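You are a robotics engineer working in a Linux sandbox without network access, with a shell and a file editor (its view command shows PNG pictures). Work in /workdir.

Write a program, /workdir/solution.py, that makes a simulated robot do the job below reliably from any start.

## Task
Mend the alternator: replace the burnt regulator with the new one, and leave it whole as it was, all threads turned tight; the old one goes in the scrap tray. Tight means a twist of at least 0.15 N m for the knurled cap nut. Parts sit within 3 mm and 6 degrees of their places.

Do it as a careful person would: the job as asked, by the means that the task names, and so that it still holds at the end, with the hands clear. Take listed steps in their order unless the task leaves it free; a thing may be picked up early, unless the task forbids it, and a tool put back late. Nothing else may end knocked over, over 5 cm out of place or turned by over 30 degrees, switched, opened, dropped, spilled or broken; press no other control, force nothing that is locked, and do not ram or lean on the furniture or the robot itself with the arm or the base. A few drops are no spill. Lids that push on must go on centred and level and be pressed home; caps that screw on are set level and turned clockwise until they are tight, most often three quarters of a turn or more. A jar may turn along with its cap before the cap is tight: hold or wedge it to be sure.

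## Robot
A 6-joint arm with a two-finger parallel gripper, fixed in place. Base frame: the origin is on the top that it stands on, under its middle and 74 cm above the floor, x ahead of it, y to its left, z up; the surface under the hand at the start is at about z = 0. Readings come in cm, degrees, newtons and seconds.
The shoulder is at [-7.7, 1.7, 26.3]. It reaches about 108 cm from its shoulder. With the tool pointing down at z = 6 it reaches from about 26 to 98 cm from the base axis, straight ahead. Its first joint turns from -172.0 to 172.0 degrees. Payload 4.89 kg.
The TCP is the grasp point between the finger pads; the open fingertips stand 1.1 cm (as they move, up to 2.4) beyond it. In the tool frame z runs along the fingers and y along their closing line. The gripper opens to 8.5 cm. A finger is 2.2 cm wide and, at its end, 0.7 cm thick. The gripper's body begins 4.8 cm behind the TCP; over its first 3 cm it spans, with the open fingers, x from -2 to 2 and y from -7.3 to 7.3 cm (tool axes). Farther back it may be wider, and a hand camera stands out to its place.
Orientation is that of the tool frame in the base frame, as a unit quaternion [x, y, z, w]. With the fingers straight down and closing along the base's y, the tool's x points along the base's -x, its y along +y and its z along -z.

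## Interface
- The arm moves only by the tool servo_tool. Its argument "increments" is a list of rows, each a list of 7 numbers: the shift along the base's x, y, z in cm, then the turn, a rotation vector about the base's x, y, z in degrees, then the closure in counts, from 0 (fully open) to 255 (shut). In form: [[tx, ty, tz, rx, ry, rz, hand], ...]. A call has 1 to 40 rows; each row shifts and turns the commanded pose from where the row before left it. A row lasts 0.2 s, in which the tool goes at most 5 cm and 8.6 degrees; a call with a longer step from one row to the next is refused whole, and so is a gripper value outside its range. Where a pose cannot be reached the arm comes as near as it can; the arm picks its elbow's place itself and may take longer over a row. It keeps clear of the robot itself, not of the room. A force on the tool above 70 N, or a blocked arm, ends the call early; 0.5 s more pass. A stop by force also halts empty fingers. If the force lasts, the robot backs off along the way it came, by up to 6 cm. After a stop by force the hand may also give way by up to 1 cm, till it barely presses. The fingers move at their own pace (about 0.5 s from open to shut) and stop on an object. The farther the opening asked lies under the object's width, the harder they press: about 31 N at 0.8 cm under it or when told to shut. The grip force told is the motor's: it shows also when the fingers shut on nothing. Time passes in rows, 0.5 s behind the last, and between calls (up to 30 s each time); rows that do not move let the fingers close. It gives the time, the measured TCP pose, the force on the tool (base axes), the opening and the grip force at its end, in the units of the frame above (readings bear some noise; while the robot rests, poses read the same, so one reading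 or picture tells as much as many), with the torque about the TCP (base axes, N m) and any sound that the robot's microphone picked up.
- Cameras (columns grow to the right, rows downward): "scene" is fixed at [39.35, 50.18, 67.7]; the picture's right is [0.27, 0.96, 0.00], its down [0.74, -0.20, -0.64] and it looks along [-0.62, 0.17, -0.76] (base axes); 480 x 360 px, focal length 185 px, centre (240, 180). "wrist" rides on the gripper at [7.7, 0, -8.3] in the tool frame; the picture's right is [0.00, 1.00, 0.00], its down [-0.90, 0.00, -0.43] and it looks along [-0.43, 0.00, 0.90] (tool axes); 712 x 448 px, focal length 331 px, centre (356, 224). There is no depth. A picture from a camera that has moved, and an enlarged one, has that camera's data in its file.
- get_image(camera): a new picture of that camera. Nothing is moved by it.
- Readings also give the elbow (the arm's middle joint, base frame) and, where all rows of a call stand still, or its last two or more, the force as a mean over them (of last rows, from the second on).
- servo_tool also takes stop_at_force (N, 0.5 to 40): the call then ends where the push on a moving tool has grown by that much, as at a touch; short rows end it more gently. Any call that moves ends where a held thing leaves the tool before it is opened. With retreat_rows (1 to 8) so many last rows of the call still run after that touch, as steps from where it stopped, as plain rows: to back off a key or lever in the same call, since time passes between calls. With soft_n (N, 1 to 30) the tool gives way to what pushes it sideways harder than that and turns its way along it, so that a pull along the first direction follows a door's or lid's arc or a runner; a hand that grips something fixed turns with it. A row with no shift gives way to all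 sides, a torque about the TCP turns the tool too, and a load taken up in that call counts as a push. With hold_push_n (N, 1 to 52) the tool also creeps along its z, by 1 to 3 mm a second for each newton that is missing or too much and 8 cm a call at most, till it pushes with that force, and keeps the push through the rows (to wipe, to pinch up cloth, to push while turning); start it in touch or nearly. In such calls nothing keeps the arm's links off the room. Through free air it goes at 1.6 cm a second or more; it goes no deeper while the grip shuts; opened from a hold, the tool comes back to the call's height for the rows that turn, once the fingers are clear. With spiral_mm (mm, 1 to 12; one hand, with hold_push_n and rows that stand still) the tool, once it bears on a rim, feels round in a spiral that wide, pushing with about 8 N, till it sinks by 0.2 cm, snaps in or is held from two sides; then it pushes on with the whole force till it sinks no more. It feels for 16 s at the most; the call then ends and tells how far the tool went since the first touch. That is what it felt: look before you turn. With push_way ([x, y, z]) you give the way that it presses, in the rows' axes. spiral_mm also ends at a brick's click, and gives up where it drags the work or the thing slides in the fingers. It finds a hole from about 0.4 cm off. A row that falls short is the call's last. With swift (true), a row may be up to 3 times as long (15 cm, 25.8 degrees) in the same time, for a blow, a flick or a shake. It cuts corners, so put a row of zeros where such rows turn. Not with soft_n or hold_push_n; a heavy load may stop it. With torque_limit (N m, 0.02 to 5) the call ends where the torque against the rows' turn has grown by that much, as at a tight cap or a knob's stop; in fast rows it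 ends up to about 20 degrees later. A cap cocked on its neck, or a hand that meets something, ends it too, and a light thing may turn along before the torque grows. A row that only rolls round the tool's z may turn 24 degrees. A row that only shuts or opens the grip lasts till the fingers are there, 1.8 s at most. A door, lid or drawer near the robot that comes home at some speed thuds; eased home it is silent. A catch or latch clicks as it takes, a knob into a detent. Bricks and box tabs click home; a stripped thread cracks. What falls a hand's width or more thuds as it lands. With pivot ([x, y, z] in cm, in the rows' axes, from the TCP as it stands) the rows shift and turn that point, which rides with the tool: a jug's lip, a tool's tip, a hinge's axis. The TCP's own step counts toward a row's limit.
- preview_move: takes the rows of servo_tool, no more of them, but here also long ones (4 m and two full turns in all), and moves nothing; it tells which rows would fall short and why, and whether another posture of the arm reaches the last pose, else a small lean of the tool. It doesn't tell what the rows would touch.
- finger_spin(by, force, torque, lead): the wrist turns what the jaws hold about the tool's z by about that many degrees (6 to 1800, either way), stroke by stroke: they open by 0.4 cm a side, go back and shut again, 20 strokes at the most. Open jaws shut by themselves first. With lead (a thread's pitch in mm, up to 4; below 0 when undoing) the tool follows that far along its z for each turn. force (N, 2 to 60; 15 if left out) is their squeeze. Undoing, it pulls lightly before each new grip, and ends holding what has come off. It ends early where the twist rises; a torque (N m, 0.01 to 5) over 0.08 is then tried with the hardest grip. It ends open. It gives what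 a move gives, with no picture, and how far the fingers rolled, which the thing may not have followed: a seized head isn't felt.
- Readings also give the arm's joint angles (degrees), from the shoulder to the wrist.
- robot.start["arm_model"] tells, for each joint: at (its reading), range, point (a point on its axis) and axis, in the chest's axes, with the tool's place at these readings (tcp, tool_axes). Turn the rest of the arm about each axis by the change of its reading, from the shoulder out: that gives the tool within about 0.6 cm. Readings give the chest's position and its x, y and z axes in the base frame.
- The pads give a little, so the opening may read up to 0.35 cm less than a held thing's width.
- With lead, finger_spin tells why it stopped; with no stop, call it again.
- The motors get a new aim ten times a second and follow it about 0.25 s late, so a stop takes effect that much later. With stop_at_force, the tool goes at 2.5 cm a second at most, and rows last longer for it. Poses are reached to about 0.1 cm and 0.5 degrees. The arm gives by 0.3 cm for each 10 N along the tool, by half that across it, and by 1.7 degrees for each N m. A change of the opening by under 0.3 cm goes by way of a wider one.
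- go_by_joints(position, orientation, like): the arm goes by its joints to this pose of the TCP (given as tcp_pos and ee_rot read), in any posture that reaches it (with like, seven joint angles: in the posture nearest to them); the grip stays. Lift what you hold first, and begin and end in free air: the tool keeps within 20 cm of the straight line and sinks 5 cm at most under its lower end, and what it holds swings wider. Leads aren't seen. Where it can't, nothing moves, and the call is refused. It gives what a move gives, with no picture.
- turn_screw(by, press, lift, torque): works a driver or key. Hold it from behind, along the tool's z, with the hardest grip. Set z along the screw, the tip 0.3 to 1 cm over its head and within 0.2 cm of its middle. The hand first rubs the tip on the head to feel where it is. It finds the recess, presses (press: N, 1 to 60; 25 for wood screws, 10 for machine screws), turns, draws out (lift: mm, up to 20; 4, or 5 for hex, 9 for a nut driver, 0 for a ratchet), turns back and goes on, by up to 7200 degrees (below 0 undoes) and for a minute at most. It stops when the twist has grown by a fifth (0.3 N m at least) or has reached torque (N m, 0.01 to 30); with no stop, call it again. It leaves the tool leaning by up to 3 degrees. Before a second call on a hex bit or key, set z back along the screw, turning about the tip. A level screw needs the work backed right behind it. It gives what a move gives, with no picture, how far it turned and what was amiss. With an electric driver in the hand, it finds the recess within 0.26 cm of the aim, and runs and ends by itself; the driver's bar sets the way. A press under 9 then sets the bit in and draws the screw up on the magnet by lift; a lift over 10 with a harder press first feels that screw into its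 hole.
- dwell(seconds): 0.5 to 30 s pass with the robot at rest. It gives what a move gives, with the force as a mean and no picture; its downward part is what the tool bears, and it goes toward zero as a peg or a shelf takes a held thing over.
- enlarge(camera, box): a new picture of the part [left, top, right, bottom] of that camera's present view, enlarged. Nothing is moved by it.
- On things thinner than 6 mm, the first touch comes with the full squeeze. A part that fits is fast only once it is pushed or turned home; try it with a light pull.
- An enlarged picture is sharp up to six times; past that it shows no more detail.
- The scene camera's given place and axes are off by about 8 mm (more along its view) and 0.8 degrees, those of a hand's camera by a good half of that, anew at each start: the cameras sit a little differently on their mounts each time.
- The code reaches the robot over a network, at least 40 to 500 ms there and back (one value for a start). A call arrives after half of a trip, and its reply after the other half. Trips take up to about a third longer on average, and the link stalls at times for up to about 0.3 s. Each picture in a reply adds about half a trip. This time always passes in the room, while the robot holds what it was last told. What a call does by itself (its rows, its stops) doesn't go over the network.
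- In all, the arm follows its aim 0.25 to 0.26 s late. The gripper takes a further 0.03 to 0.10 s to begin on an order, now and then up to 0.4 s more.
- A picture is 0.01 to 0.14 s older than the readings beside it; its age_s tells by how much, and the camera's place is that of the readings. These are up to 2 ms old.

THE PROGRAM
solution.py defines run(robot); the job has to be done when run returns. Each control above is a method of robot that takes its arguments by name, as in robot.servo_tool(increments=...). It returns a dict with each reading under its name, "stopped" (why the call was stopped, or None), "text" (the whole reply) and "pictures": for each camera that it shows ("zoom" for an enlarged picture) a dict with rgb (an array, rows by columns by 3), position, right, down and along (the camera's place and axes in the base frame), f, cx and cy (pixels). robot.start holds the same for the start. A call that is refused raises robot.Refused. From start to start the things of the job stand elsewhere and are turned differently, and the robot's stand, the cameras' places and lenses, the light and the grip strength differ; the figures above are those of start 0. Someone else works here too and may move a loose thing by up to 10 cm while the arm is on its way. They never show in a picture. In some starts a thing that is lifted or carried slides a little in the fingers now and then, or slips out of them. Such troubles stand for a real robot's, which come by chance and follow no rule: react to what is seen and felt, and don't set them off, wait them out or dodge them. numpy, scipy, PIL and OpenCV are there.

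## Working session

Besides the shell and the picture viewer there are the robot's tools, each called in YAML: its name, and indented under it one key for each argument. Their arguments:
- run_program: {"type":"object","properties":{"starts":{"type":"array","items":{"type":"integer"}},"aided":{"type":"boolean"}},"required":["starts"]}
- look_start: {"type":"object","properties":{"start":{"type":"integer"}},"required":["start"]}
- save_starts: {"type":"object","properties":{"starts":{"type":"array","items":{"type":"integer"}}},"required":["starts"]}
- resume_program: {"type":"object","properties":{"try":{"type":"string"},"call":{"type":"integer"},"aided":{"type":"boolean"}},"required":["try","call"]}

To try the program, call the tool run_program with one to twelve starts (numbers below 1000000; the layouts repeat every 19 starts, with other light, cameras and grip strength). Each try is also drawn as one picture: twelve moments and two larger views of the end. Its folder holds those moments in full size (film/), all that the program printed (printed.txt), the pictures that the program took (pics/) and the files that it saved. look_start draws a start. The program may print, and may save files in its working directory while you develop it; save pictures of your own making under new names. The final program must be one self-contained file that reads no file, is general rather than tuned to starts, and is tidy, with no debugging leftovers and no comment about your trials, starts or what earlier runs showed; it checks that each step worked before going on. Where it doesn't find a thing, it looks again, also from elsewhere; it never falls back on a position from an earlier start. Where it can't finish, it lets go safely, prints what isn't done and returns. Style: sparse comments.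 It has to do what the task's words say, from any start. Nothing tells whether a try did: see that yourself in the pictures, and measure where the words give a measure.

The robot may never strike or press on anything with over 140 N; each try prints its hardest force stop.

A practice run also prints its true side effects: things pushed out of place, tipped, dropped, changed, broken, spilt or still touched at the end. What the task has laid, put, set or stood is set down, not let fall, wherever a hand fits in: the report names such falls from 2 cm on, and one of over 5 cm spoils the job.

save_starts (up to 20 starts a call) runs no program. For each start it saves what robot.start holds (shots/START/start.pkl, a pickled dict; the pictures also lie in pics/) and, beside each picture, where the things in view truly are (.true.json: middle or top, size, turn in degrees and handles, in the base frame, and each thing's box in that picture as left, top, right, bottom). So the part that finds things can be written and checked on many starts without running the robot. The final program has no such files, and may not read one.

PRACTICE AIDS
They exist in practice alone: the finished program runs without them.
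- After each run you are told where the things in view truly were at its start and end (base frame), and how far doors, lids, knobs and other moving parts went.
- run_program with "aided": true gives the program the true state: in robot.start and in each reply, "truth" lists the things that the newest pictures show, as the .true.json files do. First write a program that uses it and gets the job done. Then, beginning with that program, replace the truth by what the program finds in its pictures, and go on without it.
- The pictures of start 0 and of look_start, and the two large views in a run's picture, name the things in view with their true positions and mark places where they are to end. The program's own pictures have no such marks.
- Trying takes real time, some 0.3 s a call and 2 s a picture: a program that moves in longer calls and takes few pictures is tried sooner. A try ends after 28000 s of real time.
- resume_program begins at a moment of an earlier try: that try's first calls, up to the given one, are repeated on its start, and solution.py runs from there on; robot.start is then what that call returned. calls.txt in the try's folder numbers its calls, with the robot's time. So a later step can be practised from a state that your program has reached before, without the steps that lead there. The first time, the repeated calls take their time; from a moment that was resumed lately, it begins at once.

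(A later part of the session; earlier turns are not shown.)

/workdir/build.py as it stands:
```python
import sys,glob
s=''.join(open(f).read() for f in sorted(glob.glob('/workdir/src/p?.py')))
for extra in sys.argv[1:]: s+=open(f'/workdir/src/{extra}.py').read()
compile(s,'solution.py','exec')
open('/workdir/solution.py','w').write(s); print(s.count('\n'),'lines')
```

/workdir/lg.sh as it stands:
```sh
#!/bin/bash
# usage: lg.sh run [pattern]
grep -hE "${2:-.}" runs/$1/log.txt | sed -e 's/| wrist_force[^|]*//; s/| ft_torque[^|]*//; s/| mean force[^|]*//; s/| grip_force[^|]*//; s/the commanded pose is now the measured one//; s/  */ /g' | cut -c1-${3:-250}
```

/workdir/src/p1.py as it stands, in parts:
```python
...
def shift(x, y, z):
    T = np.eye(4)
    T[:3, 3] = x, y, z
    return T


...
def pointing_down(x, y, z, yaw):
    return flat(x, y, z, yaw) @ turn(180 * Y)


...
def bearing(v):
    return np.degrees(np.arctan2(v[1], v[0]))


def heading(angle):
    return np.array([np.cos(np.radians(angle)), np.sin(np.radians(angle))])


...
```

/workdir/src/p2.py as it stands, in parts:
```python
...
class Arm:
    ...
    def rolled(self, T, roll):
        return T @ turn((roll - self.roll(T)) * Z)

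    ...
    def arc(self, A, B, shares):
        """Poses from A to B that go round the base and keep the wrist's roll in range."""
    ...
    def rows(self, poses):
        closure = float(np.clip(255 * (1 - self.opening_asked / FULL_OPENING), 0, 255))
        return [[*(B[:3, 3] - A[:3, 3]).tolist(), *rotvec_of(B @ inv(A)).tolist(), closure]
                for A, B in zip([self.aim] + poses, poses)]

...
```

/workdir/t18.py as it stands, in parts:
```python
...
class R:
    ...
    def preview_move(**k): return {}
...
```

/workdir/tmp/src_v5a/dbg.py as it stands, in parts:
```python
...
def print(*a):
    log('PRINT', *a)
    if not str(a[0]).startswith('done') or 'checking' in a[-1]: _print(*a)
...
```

View /workdir/runs/027_start1013/film.png

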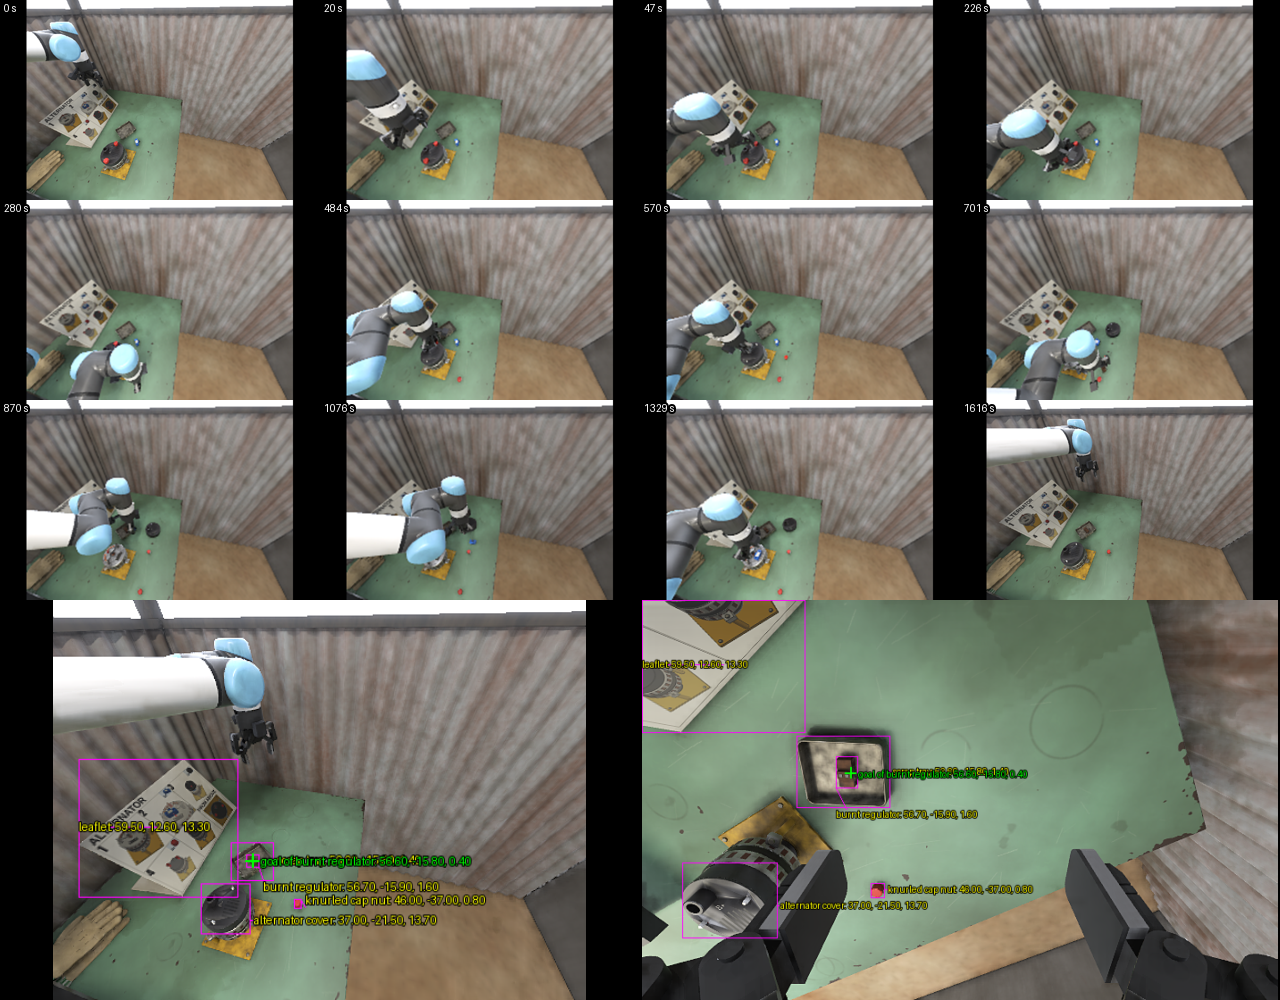

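```bash
cd /workdir && for s in 1001 1004 1008 1013 1014; do echo == $s; ./lg.sh 027_start$s 'INJ|PRINT|examine|pinch|> servo|sight' 200 | grep -B3 -A0 -E "met something|stopped on|no free"; done; cat > src/x4.py <<'E'

def run(robot):
    arm = Arm(robot); b0 = bearing(arm.aim[:2, 3] - arm.foot)
    print(robot.start['pictures']['scene']['position'])
    for b in b0 + np.arange(-75, 76, 15):
        line = []
        for z in (8, 16, 20, 24, 28, 32, 36):
            lo, hi = 24, 56
            for _ in range(6):
                r = (lo + hi) / 2
                T = arm.rolled(shift(*(arm.foot + r * heading(b)), z) @ pointing_down(0, 0, 0, 0), 90)
                M = arm.rolled(shift(*(arm.foot + 56 * heading(b)), z) @ pointing_down(0, 0, 0, 0), 90)
                try: ok = not robot.preview_move(increments=arm.rows(arm.arc(arm.aim, M, np.linspace(.25, 1, 4)) + [T])).get('would fall short')
                except robot.Refused: ok = False
                lo, hi = (lo, r) if ok else (r, hi)
            line.append('%.0f' % hi)
        print(round(b), ':', *line)
E
python3 build.py x4
```

```text
== 1001
 252.4 v14 sight cap nut True [ -3.67 -10.19 0. ] r[ 0. 0. -89.9] [0.04, 0.94] T[ -3.67 -10.2 0.8 ] y-145 t0
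 275.5 v17 examine cap nut [ -3.7 -10.2 0.8] True [ -3.67 -10.16 0. ] r[ -0. -0. -90.2] c [ -3.67 -10.16 0.8 ] [0.96, 0.97, 0.58, 0.61, 0.41, 0.36, 0.45, 0.4] T[ -3.67 -10.2 0.8 ] y-145 t0
 286.8 v18 sight cap nut True [ -3.72 -10.19 0. ] r[ -0. -0. -90.2] [0.91] T[ -3.67 -10.2 0.8 ] y-145 t0
 290.9 PRINT the fingers met something on their way to the cap nut; looking again
== 1004
 522.7 v30 examine cap nut [ 14.9 -11. 0.8] True [ 14.95 -10.81 1.6 ] r[ 34.9 176.6 -0. ] c [ 14.95 -10.81 0.8 ] [0.0, 0.88, 0.9, 0.41, 0.37, 0.51, 0.44, 0.55] T[ 15.02 -10.81 0.8 ] y4 t180
 522.7 pinch flaw 25.0 up [-0.71 0.71 0. ] lean 36
 540.5 v31 sight cap nut True [ 14.99 -10.77 1.6 ] r[ 32.7 177. -0. ] [0.96] T[ 15.02 -10.81 0.8 ] y4 t180
 544.6 PRINT the fingers met something on their way to the cap nut; looking again
--
 722.6 > servo_tool {'stop_at_force': 6} tcp_pos: [12.27, -60.4, 27.94] | gripper_width: 2.19 | out of reach, approached as far as the arm can: row 35 (row 35: the arm would meet the robot's body; sho
 751.6 > servo_tool {'stop_at_force': 6} tcp_pos: [29.75, -75.96, 14.59] | gripper_width: 2.19 | the wrist leant on something, up to 79 N | hardest press of base, trunk or arm so far: 100 N | stops so
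 783.8 > servo_tool {'stop_at_force': 6} tcp_pos: [30.02, -77.85, 14.82] | gripper_width: 2.19 | the wrist leant on something, up to 78 N | hardest press of base, trunk or arm so far: 100 N | stops so
 813.0 PRINT there is no free place for the cap nut; looking again
== 1008
 270.8 v18 sight cap nut True [ -2.59 -10.46 0. ] r[ 0. 0. -45.] [0.07, 0.95] T[ -2.61 -10.51 0.8 ] y18 t0
 293.0 v21 examine cap nut [ -2.6 -10.5 0.8] True [ -2.59 -10.46 0. ] r[ 0. -0. -172.8] c [ -2.59 -10.46 0.8 ] [0.98, 0.99, 0.58, 0.46, 0.38, 0.44, 0.46, 0.61] T[ -2.61 -10.51 0.8 ] y18 t0
 307.2 v22 sight cap nut True [ -2.6 -10.42 0. ] r[ 0. -0. -172.8] [0.91] T[ -2.61 -10.51 0.8 ] y18 t0
 312.4 PRINT the fingers met something on their way to the cap nut; looking again
 323.8 v23 sight cap nut True [ -2.59 -10.47 0. ] r[ 0. -0. -172.8] [0.96] T[ -2.61 -10.51 0.8 ] y18 t0
 346.6 v26 examine cap nut [ -2.6 -10.5 0.8] True [ -2.61 -10.46 0. ] r[ 0. -0. -6.1] c [ -2.61 -10.46 0.8 ] [0.97, 0.98, 0.57, 0.44, 0.55, 0.59, 0.41, 0.35] T[ -2.61 -10.51 0.8 ] y18 t0
 362.1 v27 sight cap nut True [ -2.58 -10.44 0. ] r[ 0. -0. -6.1] [0.94] T[ -2.61 -10.51 0.8 ] y18 t0
 366.4 PRINT the fingers met something on their way to the cap nut; looking again
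 377.2 v28 sight cap nut True [ -2.61 -10.44 0. ] r[ 0. -0. -6.1] [0.94] T[ -2.61 -10.51 0.8 ] y18 t0
 400.0 v31 examine cap nut [ -2.6 -10.4 0.8] True [ -2.62 -10.46 0. ] r[-0. 0. 64.9] c [ -2.62 -10.46 0.8 ] [0.99, 0.99, 0.58, 0.46, 0.49, 0.33, 0.45, 0.41] T[ -2.61 -10.51 0.8 ] y18 t0
 414.8 v32 sight cap nut True [ -2.59 -10.42 0. ] r[-0. 0. 64.9] [1.0] T[ -2.61 -10.51 0.8 ] y18 t0
 419.9 PRINT the fingers met something on their way to the cap nut; looking again
== 1013
1136.9 pinch flaw 4.4 up [0. 0. 1.] lean 54
1147.3 v121 sight new regulator False [ 14.7 -16.45 0.9 ] r[65.2 75.3 75.3] [0.95, 0.28, 0.2] T[ 15.78 -16.34 1.2 ] y98 t90
1147.3 v122 sight new regulator False [ 14.7 -16.45 0.9 ] r[65.2 75.3 75.3] [0.89, 0.34, 0.37] T[ 15.78 -16.34 1.2 ] y98 t90
1153.5 PRINT the fingers met something on their way to the new regulator; looking again
== 1014
 833.2 v68 sight cover False [-4.55 10.02 0. ] r[0. 0. 7.4] [0.04, 0.04] T[-35.64 32.32 2.7 ] y63 t0
 833.2 v69 sight cover True [-35.56 32.36 0. ] r[ 0. 0. 64.5] [0.16, 0.3, 0.42, 0.36, 0.2, 0.33, 0.72, 0.74] T[-35.64 32.32 2.7 ] y63 t0
 855.6 v72 examine cover [-35.6 32.4 1.6] True [-35.58 32.3 0. ] r[ 0. 0. 62.5] c [-35.58 32.3 1.55] [0.88, 0.88, 0.83, 0.68, 0.85, 0.72, 0.84, 0.68] T[-35.64 32.32 2.7 ] y63 t0
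 881.8 PRINT the arm was stopped on its way; looking again
1607 lines
```

run_program:
  starts: [1016,1002,1004,1008]
  aided: true

```text
start 1016: the program ran to its end; ended at 48 s after 462 calls; force stops 0; side effects: none; picture: runs/028_start1016/film.png
truly, at the start (base frame, cm): regulator middle [17.3, 65.7, 1.1], turned 160.0 degrees; alternator cover middle [11.5, 52.0, 13.7], turned 90.0 degrees; knurled cap nut middle [11.5, 47.8, 14.9], turned 90.0 degrees; knurled cap nut middle [11.5, 56.2, 14.9], turned 90.0 degrees; alt scrap top [14.3, 81.4, 0.4], turned 79.0 degrees
truly, at the end (base frame, cm): regulator middle [17.3, 65.7, 1.1], turned 160.0 degrees; alternator cover middle [11.5, 52.0, 13.7], turned 90.0 degrees; knurled cap nut middle [11.5, 47.8, 14.9], turned 90.0 degrees; knurled cap nut middle [11.5, 56.2, 14.9], turned 90.0 degrees; alt scrap top [14.3, 81.4, 0.4], turned 79.0 degrees
[ 5.25 65.   83.48]
-17 : 27 24 24 24 24 24 24
-2 : 27 24 24 24 24 24 24
13 : 27 24 24 24 24 24 24
28 : 27 24 24 24 24 24 24
43 : 28 24 24 24 24 24 24
58 : 28 24 24 24 34 35 36
73 : 27 30 32 35 37 38 39
88 : 27 30 32 35 37 38 39
103 : 27 29 31 33 34 34 34
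118 : 27 24 24 24 24 24 24
133 : 27 24 24 24 24 24 24

start 1002: the program ran to its end; ended at 182 s after 462 calls; force stops 0; side effects: none; picture: runs/028_start1002/film.png
truly, at the start (base frame, cm): regulator middle [61.7, -36.5, 1.1], turned -156.0 degrees; alternator cover middle [37.0, -21.5, 13.7], turned 0.0 degrees; knurled cap nut middle [32.8, -21.5, 14.9], turned 0.0 degrees; knurled cap nut middle [41.2, -21.5, 14.9], turned 0.0 degrees; alt scrap top [60.3, -13.7, 0.4], turned -4.0 degrees; scrap tray middle [60.3, -13.7, 1.4], turned -4.0 degrees; leaflet middle [60.0, 10.3, 13.3], turned 1.0 degrees
truly, at the end (base frame, cm): regulator middle [61.7, -36.5, 1.1], turned -156.0 degrees; alternator cover middle [37.0, -21.5, 13.7], turned 0.0 degrees; knurled cap nut middle [32.8, -21.5, 14.9], turned 0.0 degrees; knurled cap nut middle [41.2, -21.5, 14.9], turned 0.0 degrees; alt scrap top [60.3, -13.7, 0.4], turned -4.0 degrees; scrap tray middle [60.3, -13.7, 1.4], turned -4.0 degrees; leaflet middle [60.0, 10.3, 13.3], turned 1.0 degrees
[ 40.25 -64.24  67.83]
-93 : 52 43 44 44 44 44 44
-78 : 28 24 24 24 24 24 24
-63 : 27 24 24 24 24 24 24
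-48 : 27 24 24 24 24 24 24
-33 : 27 24 24 24 24 24 24
-18 : 27 24 24 24 24 24 24
-3 : 27 24 24 24 24 24 24
12 : 27 24 24 24 24 24 24
27 : 27 24 24 24 24 24 24
42 : 27 24 24 24 24 24 24
57 : 27 24 24 24 24 34 36

start 1004: the program ran to its end; ended at 56 s after 462 calls; force stops 0; side effects: none; picture: runs/028_start1004/film.png
truly, at the start (base frame, cm): regulator middle [18.0, -63.8, 1.1], turned -141.0 degrees; alternator cover middle [23.5, -52.0, 13.7], turned -90.0 degrees; knurled cap nut middle [23.5, -47.8, 14.9], turned -90.0 degrees; knurled cap nut middle [23.5, -56.2, 14.9], turned -90.0 degrees; alt scrap top [7.7, -73.2, 0.4], turned -79.0 degrees; scrap tray middle [7.7, -73.2, 1.4], turned -79.0 degrees
truly, at the end (base frame, cm): regulator middle [18.0, -63.8, 1.1], turned -141.0 degrees; alternator cover middle [23.5, -52.0, 13.7], turned -90.0 degrees; knurled cap nut middle [23.5, -47.8, 14.9], turned -90.0 degrees; knurled cap nut middle [23.5, -56.2, 14.9], turned -90.0 degrees; alt scrap top [7.7, -73.2, 0.4], turned -79.0 degrees; scrap tray middle [7.7, -73.2, 1.4], turned -79.0 degrees
[ 39.77 -49.87  67.49]
-155 : 56 56 56 56 56 56 56
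-140 : 56 56 56 56 56 56 56
-125 : 56 56 56 56 56 56 56
-110 : 56 56 56 56 56 56 56
-95 : 54 56 44 45 46 46 46
-80 : 28 24 24 24 24 24 24
-65 : 27 24 24 24 24 24 24
-50 : 27 24 24 24 24 24 24
-35 : 27 24 24 24 24 24 24
-20 : 27 24 24 24 24 24 24
-5 : 27 24 24 24 24 24 24

start 1008: the program ran to its end; ended at 124 s after 462 calls; force stops 0; side effects: none; picture: runs/028_start1008/film.png
truly, at the start (base frame, cm): regulator middle [45.2, 34.3, 1.1], turned 27.0 degrees; alternator cover middle [37.8, 21.6, 13.7], turned 45.0 degrees; knurled cap nut middle [34.9, 18.6, 14.9], turned 45.0 degrees; knurled cap nut middle [40.8, 24.5, 14.9], turned 45.0 degrees; alt scrap top [67.1, 33.1, 0.4], turned 55.0 degrees
truly, at the end (base frame, cm): regulator middle [45.2, 34.3, 1.1], turned 27.0 degrees; alternator cover middle [37.8, 21.6, 13.7], turned 45.0 degrees; knurled cap nut middle [34.9, 18.6, 14.9], turned 45.0 degrees; knurled cap nut middle [40.8, 24.5, 14.9], turned 45.0 degrees; alt scrap top [67.1, 33.1, 0.4], turned 55.0 degrees
[22.69 49.65 67.79]
-86 : 38 39 40 40 40 40 40
-71 : 28 24 24 24 24 24 24
-56 : 27 24 24 24 24 24 24
-41 : 27 24 24 24 24 24 24
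-26 : 27 24 24 24 24 24 24
-11 : 27 24 24 24 24 24 24
4 : 27 24 24 24 24 24 24
19 : 27 24 24 24 24 24 24
34 : 27 24 24 24 24 24 24
49 : 27 24 24 24 24 24 24
64 : 27 27 31 34 36 37 38
```

```bash
cd /workdir && wc -l src/* && cat src/p1.py src/p2.py
```

```text
   73 src/dbg.py
  126 src/p1.py
  203 src/p2.py
  291 src/p3.py
  335 src/p4.py
  107 src/p5.py
  528 src/p6.py
   40 src/x1.py
   25 src/x2.py
   29 src/x3.py
   17 src/x4.py
   29 src/x5.py
    9 src/x6.py
 1812 total
"""Replace the burnt regulator of an alternator. Lengths in cm, angles in degrees, poses as 4x4 matrices."""
from contextlib import suppress
from functools import cached_property
from itertools import combinations, product
from typing import NamedTuple

import cv2
import numpy as np
from numpy.linalg import inv, norm
from scipy import ndimage
from scipy.optimize import least_squares
from scipy.spatial import ConvexHull, cKDTree
from scipy.spatial.distance import cdist
from scipy.spatial.transform import Rotation

X, Y, Z = np.eye(3)


class Trouble(Exception):
    """A step did not work."""


class NoWay(Trouble):
    """The arm cannot get there."""


class Dropped(Trouble):
    """The held part has left the fingers."""


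# ---------------------------------------------------------------- geometry

def shift(x, y, z):
    T = np.eye(4)
    T[:3, 3] = x, y, z
    return T


def turn(rotvec):
    T = np.eye(4)
    T[:3, :3] = cv2.Rodrigues(np.radians(np.asarray(rotvec, float)))[0]
    return T


def flat(x, y, z, yaw=0.0):
    return shift(x, y, z) @ turn(yaw * Z)


def pointing_down(x, y, z, yaw):
    return flat(x, y, z, yaw) @ turn(180 * Y)


def nudge(six):
    return shift(*six[:3]) @ turn(six[3:])


def raised(T, by):
    return shift(0, 0, by) @ T


def backed(T, by):
    return T @ shift(0, 0, -by)


def moved_to(T, point):
    return shift(*(point - T[:3, 3])) @ T


def apply(T, points):
    return np.asarray(points, float) @ T[:3, :3].T + T[:3, 3]


def rotvec_of(T):
    return Rotation.from_matrix(T[:3, :3]).as_rotvec(degrees=True)


def blend(A, B, share):
    return moved_to(turn(share * rotvec_of(B @ inv(A))) @ A, A[:3, 3] + share * (B[:3, 3] - A[:3, 3]))


def gap(A, B):
    return norm(A[:3, 3] - B[:3, 3])


def unit(v):
    return v / np.maximum(norm(v, axis=-1, keepdims=True), 1e-9)


def bearing(v):
    return np.degrees(np.arctan2(v[1], v[0]))


def heading(angle):
    return np.array([np.cos(np.radians(angle)), np.sin(np.radians(angle))])


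def wrap(angle):
    return (angle + 180) % 360 - 180


def between(a, b):
    return np.degrees(np.arctan2(norm(np.cross(a, b)), np.dot(a, b)))


def swing(a, b):
    """The shortest turn that takes direction a to direction b."""
    axis = np.cross(a, b)
    return turn(between(a, b) * (unit(axis) if norm(axis) > 1e-8 else X))


def tilt_of(T):
    return between(T[:3, 2], Z)


def ring(radius, z, centre=(0, 0), n=72):
    return np.c_[centre + radius * heading(np.arange(n) * 360 / n).T, np.full(n, z)]


def corners(xs, ys, zs):
    return np.array(list(product(xs, ys, zs)), float)


def rounded(half_x, half_y, radius, z):
    arc = ring(radius, z, n=24) @ turn(7.5 * Z)[:3, :3]
    return arc + np.sign(arc) * [half_x - radius, half_y - radius, 0]


# ---------------------------------------------------------------- the arm

FULL_OPENING = 8.5
ROLL_LIMIT = 171
MAX_ROWS = 40
EMPTY = 0.15


def fingertip(opening):
    """How far the fingertips stand beyond the TCP."""
    return np.sqrt(5.715 ** 2 - (opening / 2 - 0.55) ** 2) - 3.29


def hand_boxes(opening):
    h, tip = opening / 2, fingertip(opening)
    one_side = [corners((-1.1, 1.1), (h, h + 0.7), (tip - 3.75, tip)),
                corners((-0.8, 0.8), (h + 0.7, h + 1.45), (tip - 4, tip - 1.3)),
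                np.r_[corners((-1.4, 1.4), (h + 0.5, h + 2.2), (tip - 3.9,)),
                      corners((-2, 2), (h - 0.1, h + 2.2), (tip - 4.6,)),
                      corners((-2, 2), (0.4, 3), (-6,))],
                np.r_[corners((-1.4, 1.4), (h + 1.5, h + 3.6), (tip - 4.2,)),
                      corners((-1.4, 1.4), (2, h / 2 + 5.6), (-6,))]]
    return one_side + [box * [1, -1, 1] for box in one_side] + [corners((-2.2, 2.2), (-3.8, 3.8), (-6, -4.8))]


def stays_above(T, opening):
    """Whether the hand at this pose keeps above z = 0 without leaning too far."""
    if between(T[:3, 2], -Z) > 56:
        return False
    camera = corners((5, 11), (-3, 3), [-6.5])
    return apply(T, np.concatenate(hand_boxes(opening) + [camera]))[:, 2].min() > -0.12


class Grasp(NamedTuple):
    """The tool's pose in a part's frame, and the side that is up when the part is put down from it.
    A part can be fitted only from a grasp with no flaw."""
    tool: np.ndarray
    width: float
    up: np.ndarray = Z
    flaw: float = 0


class Arm:
    def __init__(self, robot):
        self.robot = robot
        self.reading = robot.start
        self.aim = self.pose
        self.samples = 1
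        self.opening_asked = FULL_OPENING
        model = robot.start["arm_model"]
        points, axes = np.array(model["point"]), np.array(model["axis"])
        self.foot = points[0, :2] + robot.start["chest position"][:2]
        self.hand_length = (model["tcp"] - points[5]) @ axes[6]
        wrist = model["tcp"] - self.hand_length * axes[6]
        self.side_step = (wrist - points[0]) @ axes[1]
        self.wrist_length = (points[4] - wrist) @ axes[5]

    @property
    def pose(self):
        T = shift(*self.reading["tcp_pos"])
        T[:3, :3] = Rotation.from_quat(self.reading["ee_rot"]).as_matrix()
        return T

    @property
    def opening(self):
        return self.reading["gripper_width"]

    def wrist(self, T):
        """The wrist's centre, the shoulder's axis and the tool's x at no roll."""
        centre = T[:3, 3] - self.hand_length * T[:3, 2]
        out = centre[:2] - self.foot
        pan = bearing(out) - np.degrees(np.arcsin(min(1, self.side_step / norm(out))))
        across = np.r_[heading(pan + 90), 0]
        return centre, across, unit(np.cross(across, T[:3, 2]))

    def roll(self, T):
        back = self.wrist(T)[2]
        return np.degrees(np.arctan2(-back @ T[:3, 1], back @ T[:3, 0]))

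    def rolled(self, T, roll):
        return T @ turn((roll - self.roll(T)) * Z)

    def radius(self, T):
        return norm(self.wrist(T)[0][:2] - self.foot)

    def in_range(self, T):
        return abs(self.roll(T)) < ROLL_LIMIT and 29 < self.radius(T) < 90

    def roomy(self, T):
        """The pose, taken outward where the elbow would else swing far out behind the base."""
        centre = self.wrist(T)[0]
        short = np.interp(centre[2], (41, 50, 60), (29, 33.7, 36.6), left=0) - self.radius(T)
        return shift(*max(short, 0) * unit(centre[:2] - self.foot), 0) @ T

    def reaches(self, *poses):
        if not all(map(self.in_range, poses)):
            return False
        way = [self.aim]
        for T in poses:
            way += self.arc(way[-1], T, np.linspace(0.25, 1, 4))
        try:
            return not self.robot.preview_move(increments=self.rows(way[1:])).get("would fall short")
        except self.robot.Refused:
            return False

    def balls(self, T, opening):
        """The hand and the wrist as rows of x, y, z and radius."""
        h, tip = opening / 2, fingertip(opening)
        side = np.array([[0.7, h + 0.35, tip - 0.4, 0.45], [-0.7, h + 0.35, tip - 0.4, 0.45],
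                         [0.5, h + 0.7, tip - 2, 0.75], [-0.5, h + 0.7, tip - 2, 0.75],
                         [0, h + 1.4, tip - 5, 1.8], [0, h / 2 + 3.3, -6, 2.1]])
        body = np.array([[0, 0, -8.5, 3.8], [0, 0, -13, 4.2], [0, 0, -18, 4.6], [8, 0, -9.2, 2.7], [5, 0, -12, 2]])
        hand = np.r_[side, side * [1, -1, 1, 1], body]
        centre, across, back = self.wrist(T)
        knuckle = centre + self.wrist_length * back
        joints = [centre, knuckle, knuckle - across * self.side_step / 2, knuckle - across * self.side_step]
        return np.r_[np.c_[apply(T, hand[:, :3]), hand[:, 3]], np.c_[joints, np.full(4, 6.5)]]

    def arc(self, A, B, shares):
        """Poses from A to B that go round the base and keep the wrist's roll in range."""
        a, b = A[:2, 3] - self.foot, B[:2, 3] - self.foot
        roll_a, roll_b = self.roll(A), self.roll(B)
        poses = []
        for s in shares:
            xy = self.foot + (norm(a) + s * (norm(b) - norm(a))) * heading(bearing(a) + s * wrap(bearing(b) - bearing(a)))
            leaning = swing(A[:3, 2], (1 - s) * A[:3, 2] + s * B[:3, 2]) @ A
            T = moved_to(leaning, np.r_[xy, (1 - s) * A[2, 3] + s * B[2, 3]])
            poses.append(self.rolled(T, roll_a + s * (roll_b - roll_a)))
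        return poses

    def rows(self, poses):
        closure = float(np.clip(255 * (1 - self.opening_asked / FULL_OPENING), 0, 255))
        return [[*(B[:3, 3] - A[:3, 3]).tolist(), *rotvec_of(B @ inv(A)).tolist(), closure]
                for A, B in zip([self.aim] + poses, poses)]

    def send(self, poses, **options):
        """Runs one row a pose. Tells whether the tool got to the last one."""
        holding = self.opening_asked == 0 and self.opening > EMPTY
        self.reading = self.robot.servo_tool(increments=self.rows(poses), **options)
        stopped = self.reading["stopped"] or ""
        arrived = not stopped and "out of reach" not in self.reading["text"]
        if arrived:
            self.aim = poses[-1]
            if not options and norm(self.reading["wrist_force"]) < 2.5:
                # The commanded pose is not reported; the readings scatter about it.
                self.samples += 1
                self.aim = blend(self.aim, self.pose, max(1 / self.samples, 0.2))
        elif "row's line" in stopped:
            nearest = min([self.aim] + poses, key=lambda T: gap(T, self.pose))
            way = unit(poses[-1][:3, 3] - self.aim[:3, 3])
            self.aim = shift(*way * ((self.pose - nearest)[:3, 3] @ way)) @ nearest
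        else:
            self.aim, self.samples = self.pose, 1
        if gap(self.aim, self.pose) > 0.6:
            self.aim, self.samples = self.pose, 1
        if "left the tool" in stopped or (holding and self.opening < EMPTY):
            raise Dropped("a part slipped out of the fingers")
        return arrived

    def follow(self, way, step=3.0, **options):
        """Goes through these poses, setting off and arriving gently."""
        way = [self.aim] + list(way)
        lengths = [max(gap(A, B) / step, norm(rotvec_of(B @ inv(A))) / 8, 1e-6) for A, B in zip(way, way[1:])]
        marks = np.r_[0, np.cumsum(lengths)]
        paces = np.ones(int(np.ceil(marks[-1])))
        if marks[-1] * step > 1 and step > 1:
            paces = np.r_[0.3, 0.65, paces[1:], 0.7, 0.35]
        places = np.interp(np.cumsum(paces) / paces.sum() * marks[-1], marks, np.arange(len(way)))
        legs = np.minimum(places.astype(int), len(way) - 2)
        poses = [self.roomy(blend(way[i], way[i + 1], s - i)) for i, s in zip(legs, places)]
        return all(self.send(poses[i:i + MAX_ROWS], **options) for i in range(0, len(poses), MAX_ROWS))

    def move(self, T, step=3.0):
        return self.follow([T], step)

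    def feel(self, T, force, step=0.12):
        """Creeps toward T. Tells whether something was touched on the way."""
        return not self.follow([T], step, stop_at_force=force)

    def settle(self, T):
        """Goes to T and takes out what the motors leave of the sideways error."""
        self.move(T, 1.5)
        for _ in range(2):
            miss = (T - self.pose)[:2, 3]
            if norm(miss) < 0.06:
                break
            self.move(shift(*0.6 * miss, 0) @ self.aim)

    def grip(self, opening):
        self.opening_asked = opening
        self.reading = self.robot.servo_tool(increments=[[0.0] * 6 + self.rows([self.aim])[0][6:]])

    def spin(self, **how):
        self.reading = self.robot.finger_spin(**how)
        self.aim, self.samples = self.pose, 1
        self.opening_asked = 0 if self.reading["grip_force"] > 3 else self.opening
        return self.reading["stopped"] or ""

    def force(self):
        self.reading = self.robot.dwell(seconds=0.6)
        return np.array(self.reading.get("mean force", self.reading["wrist_force"]))
```

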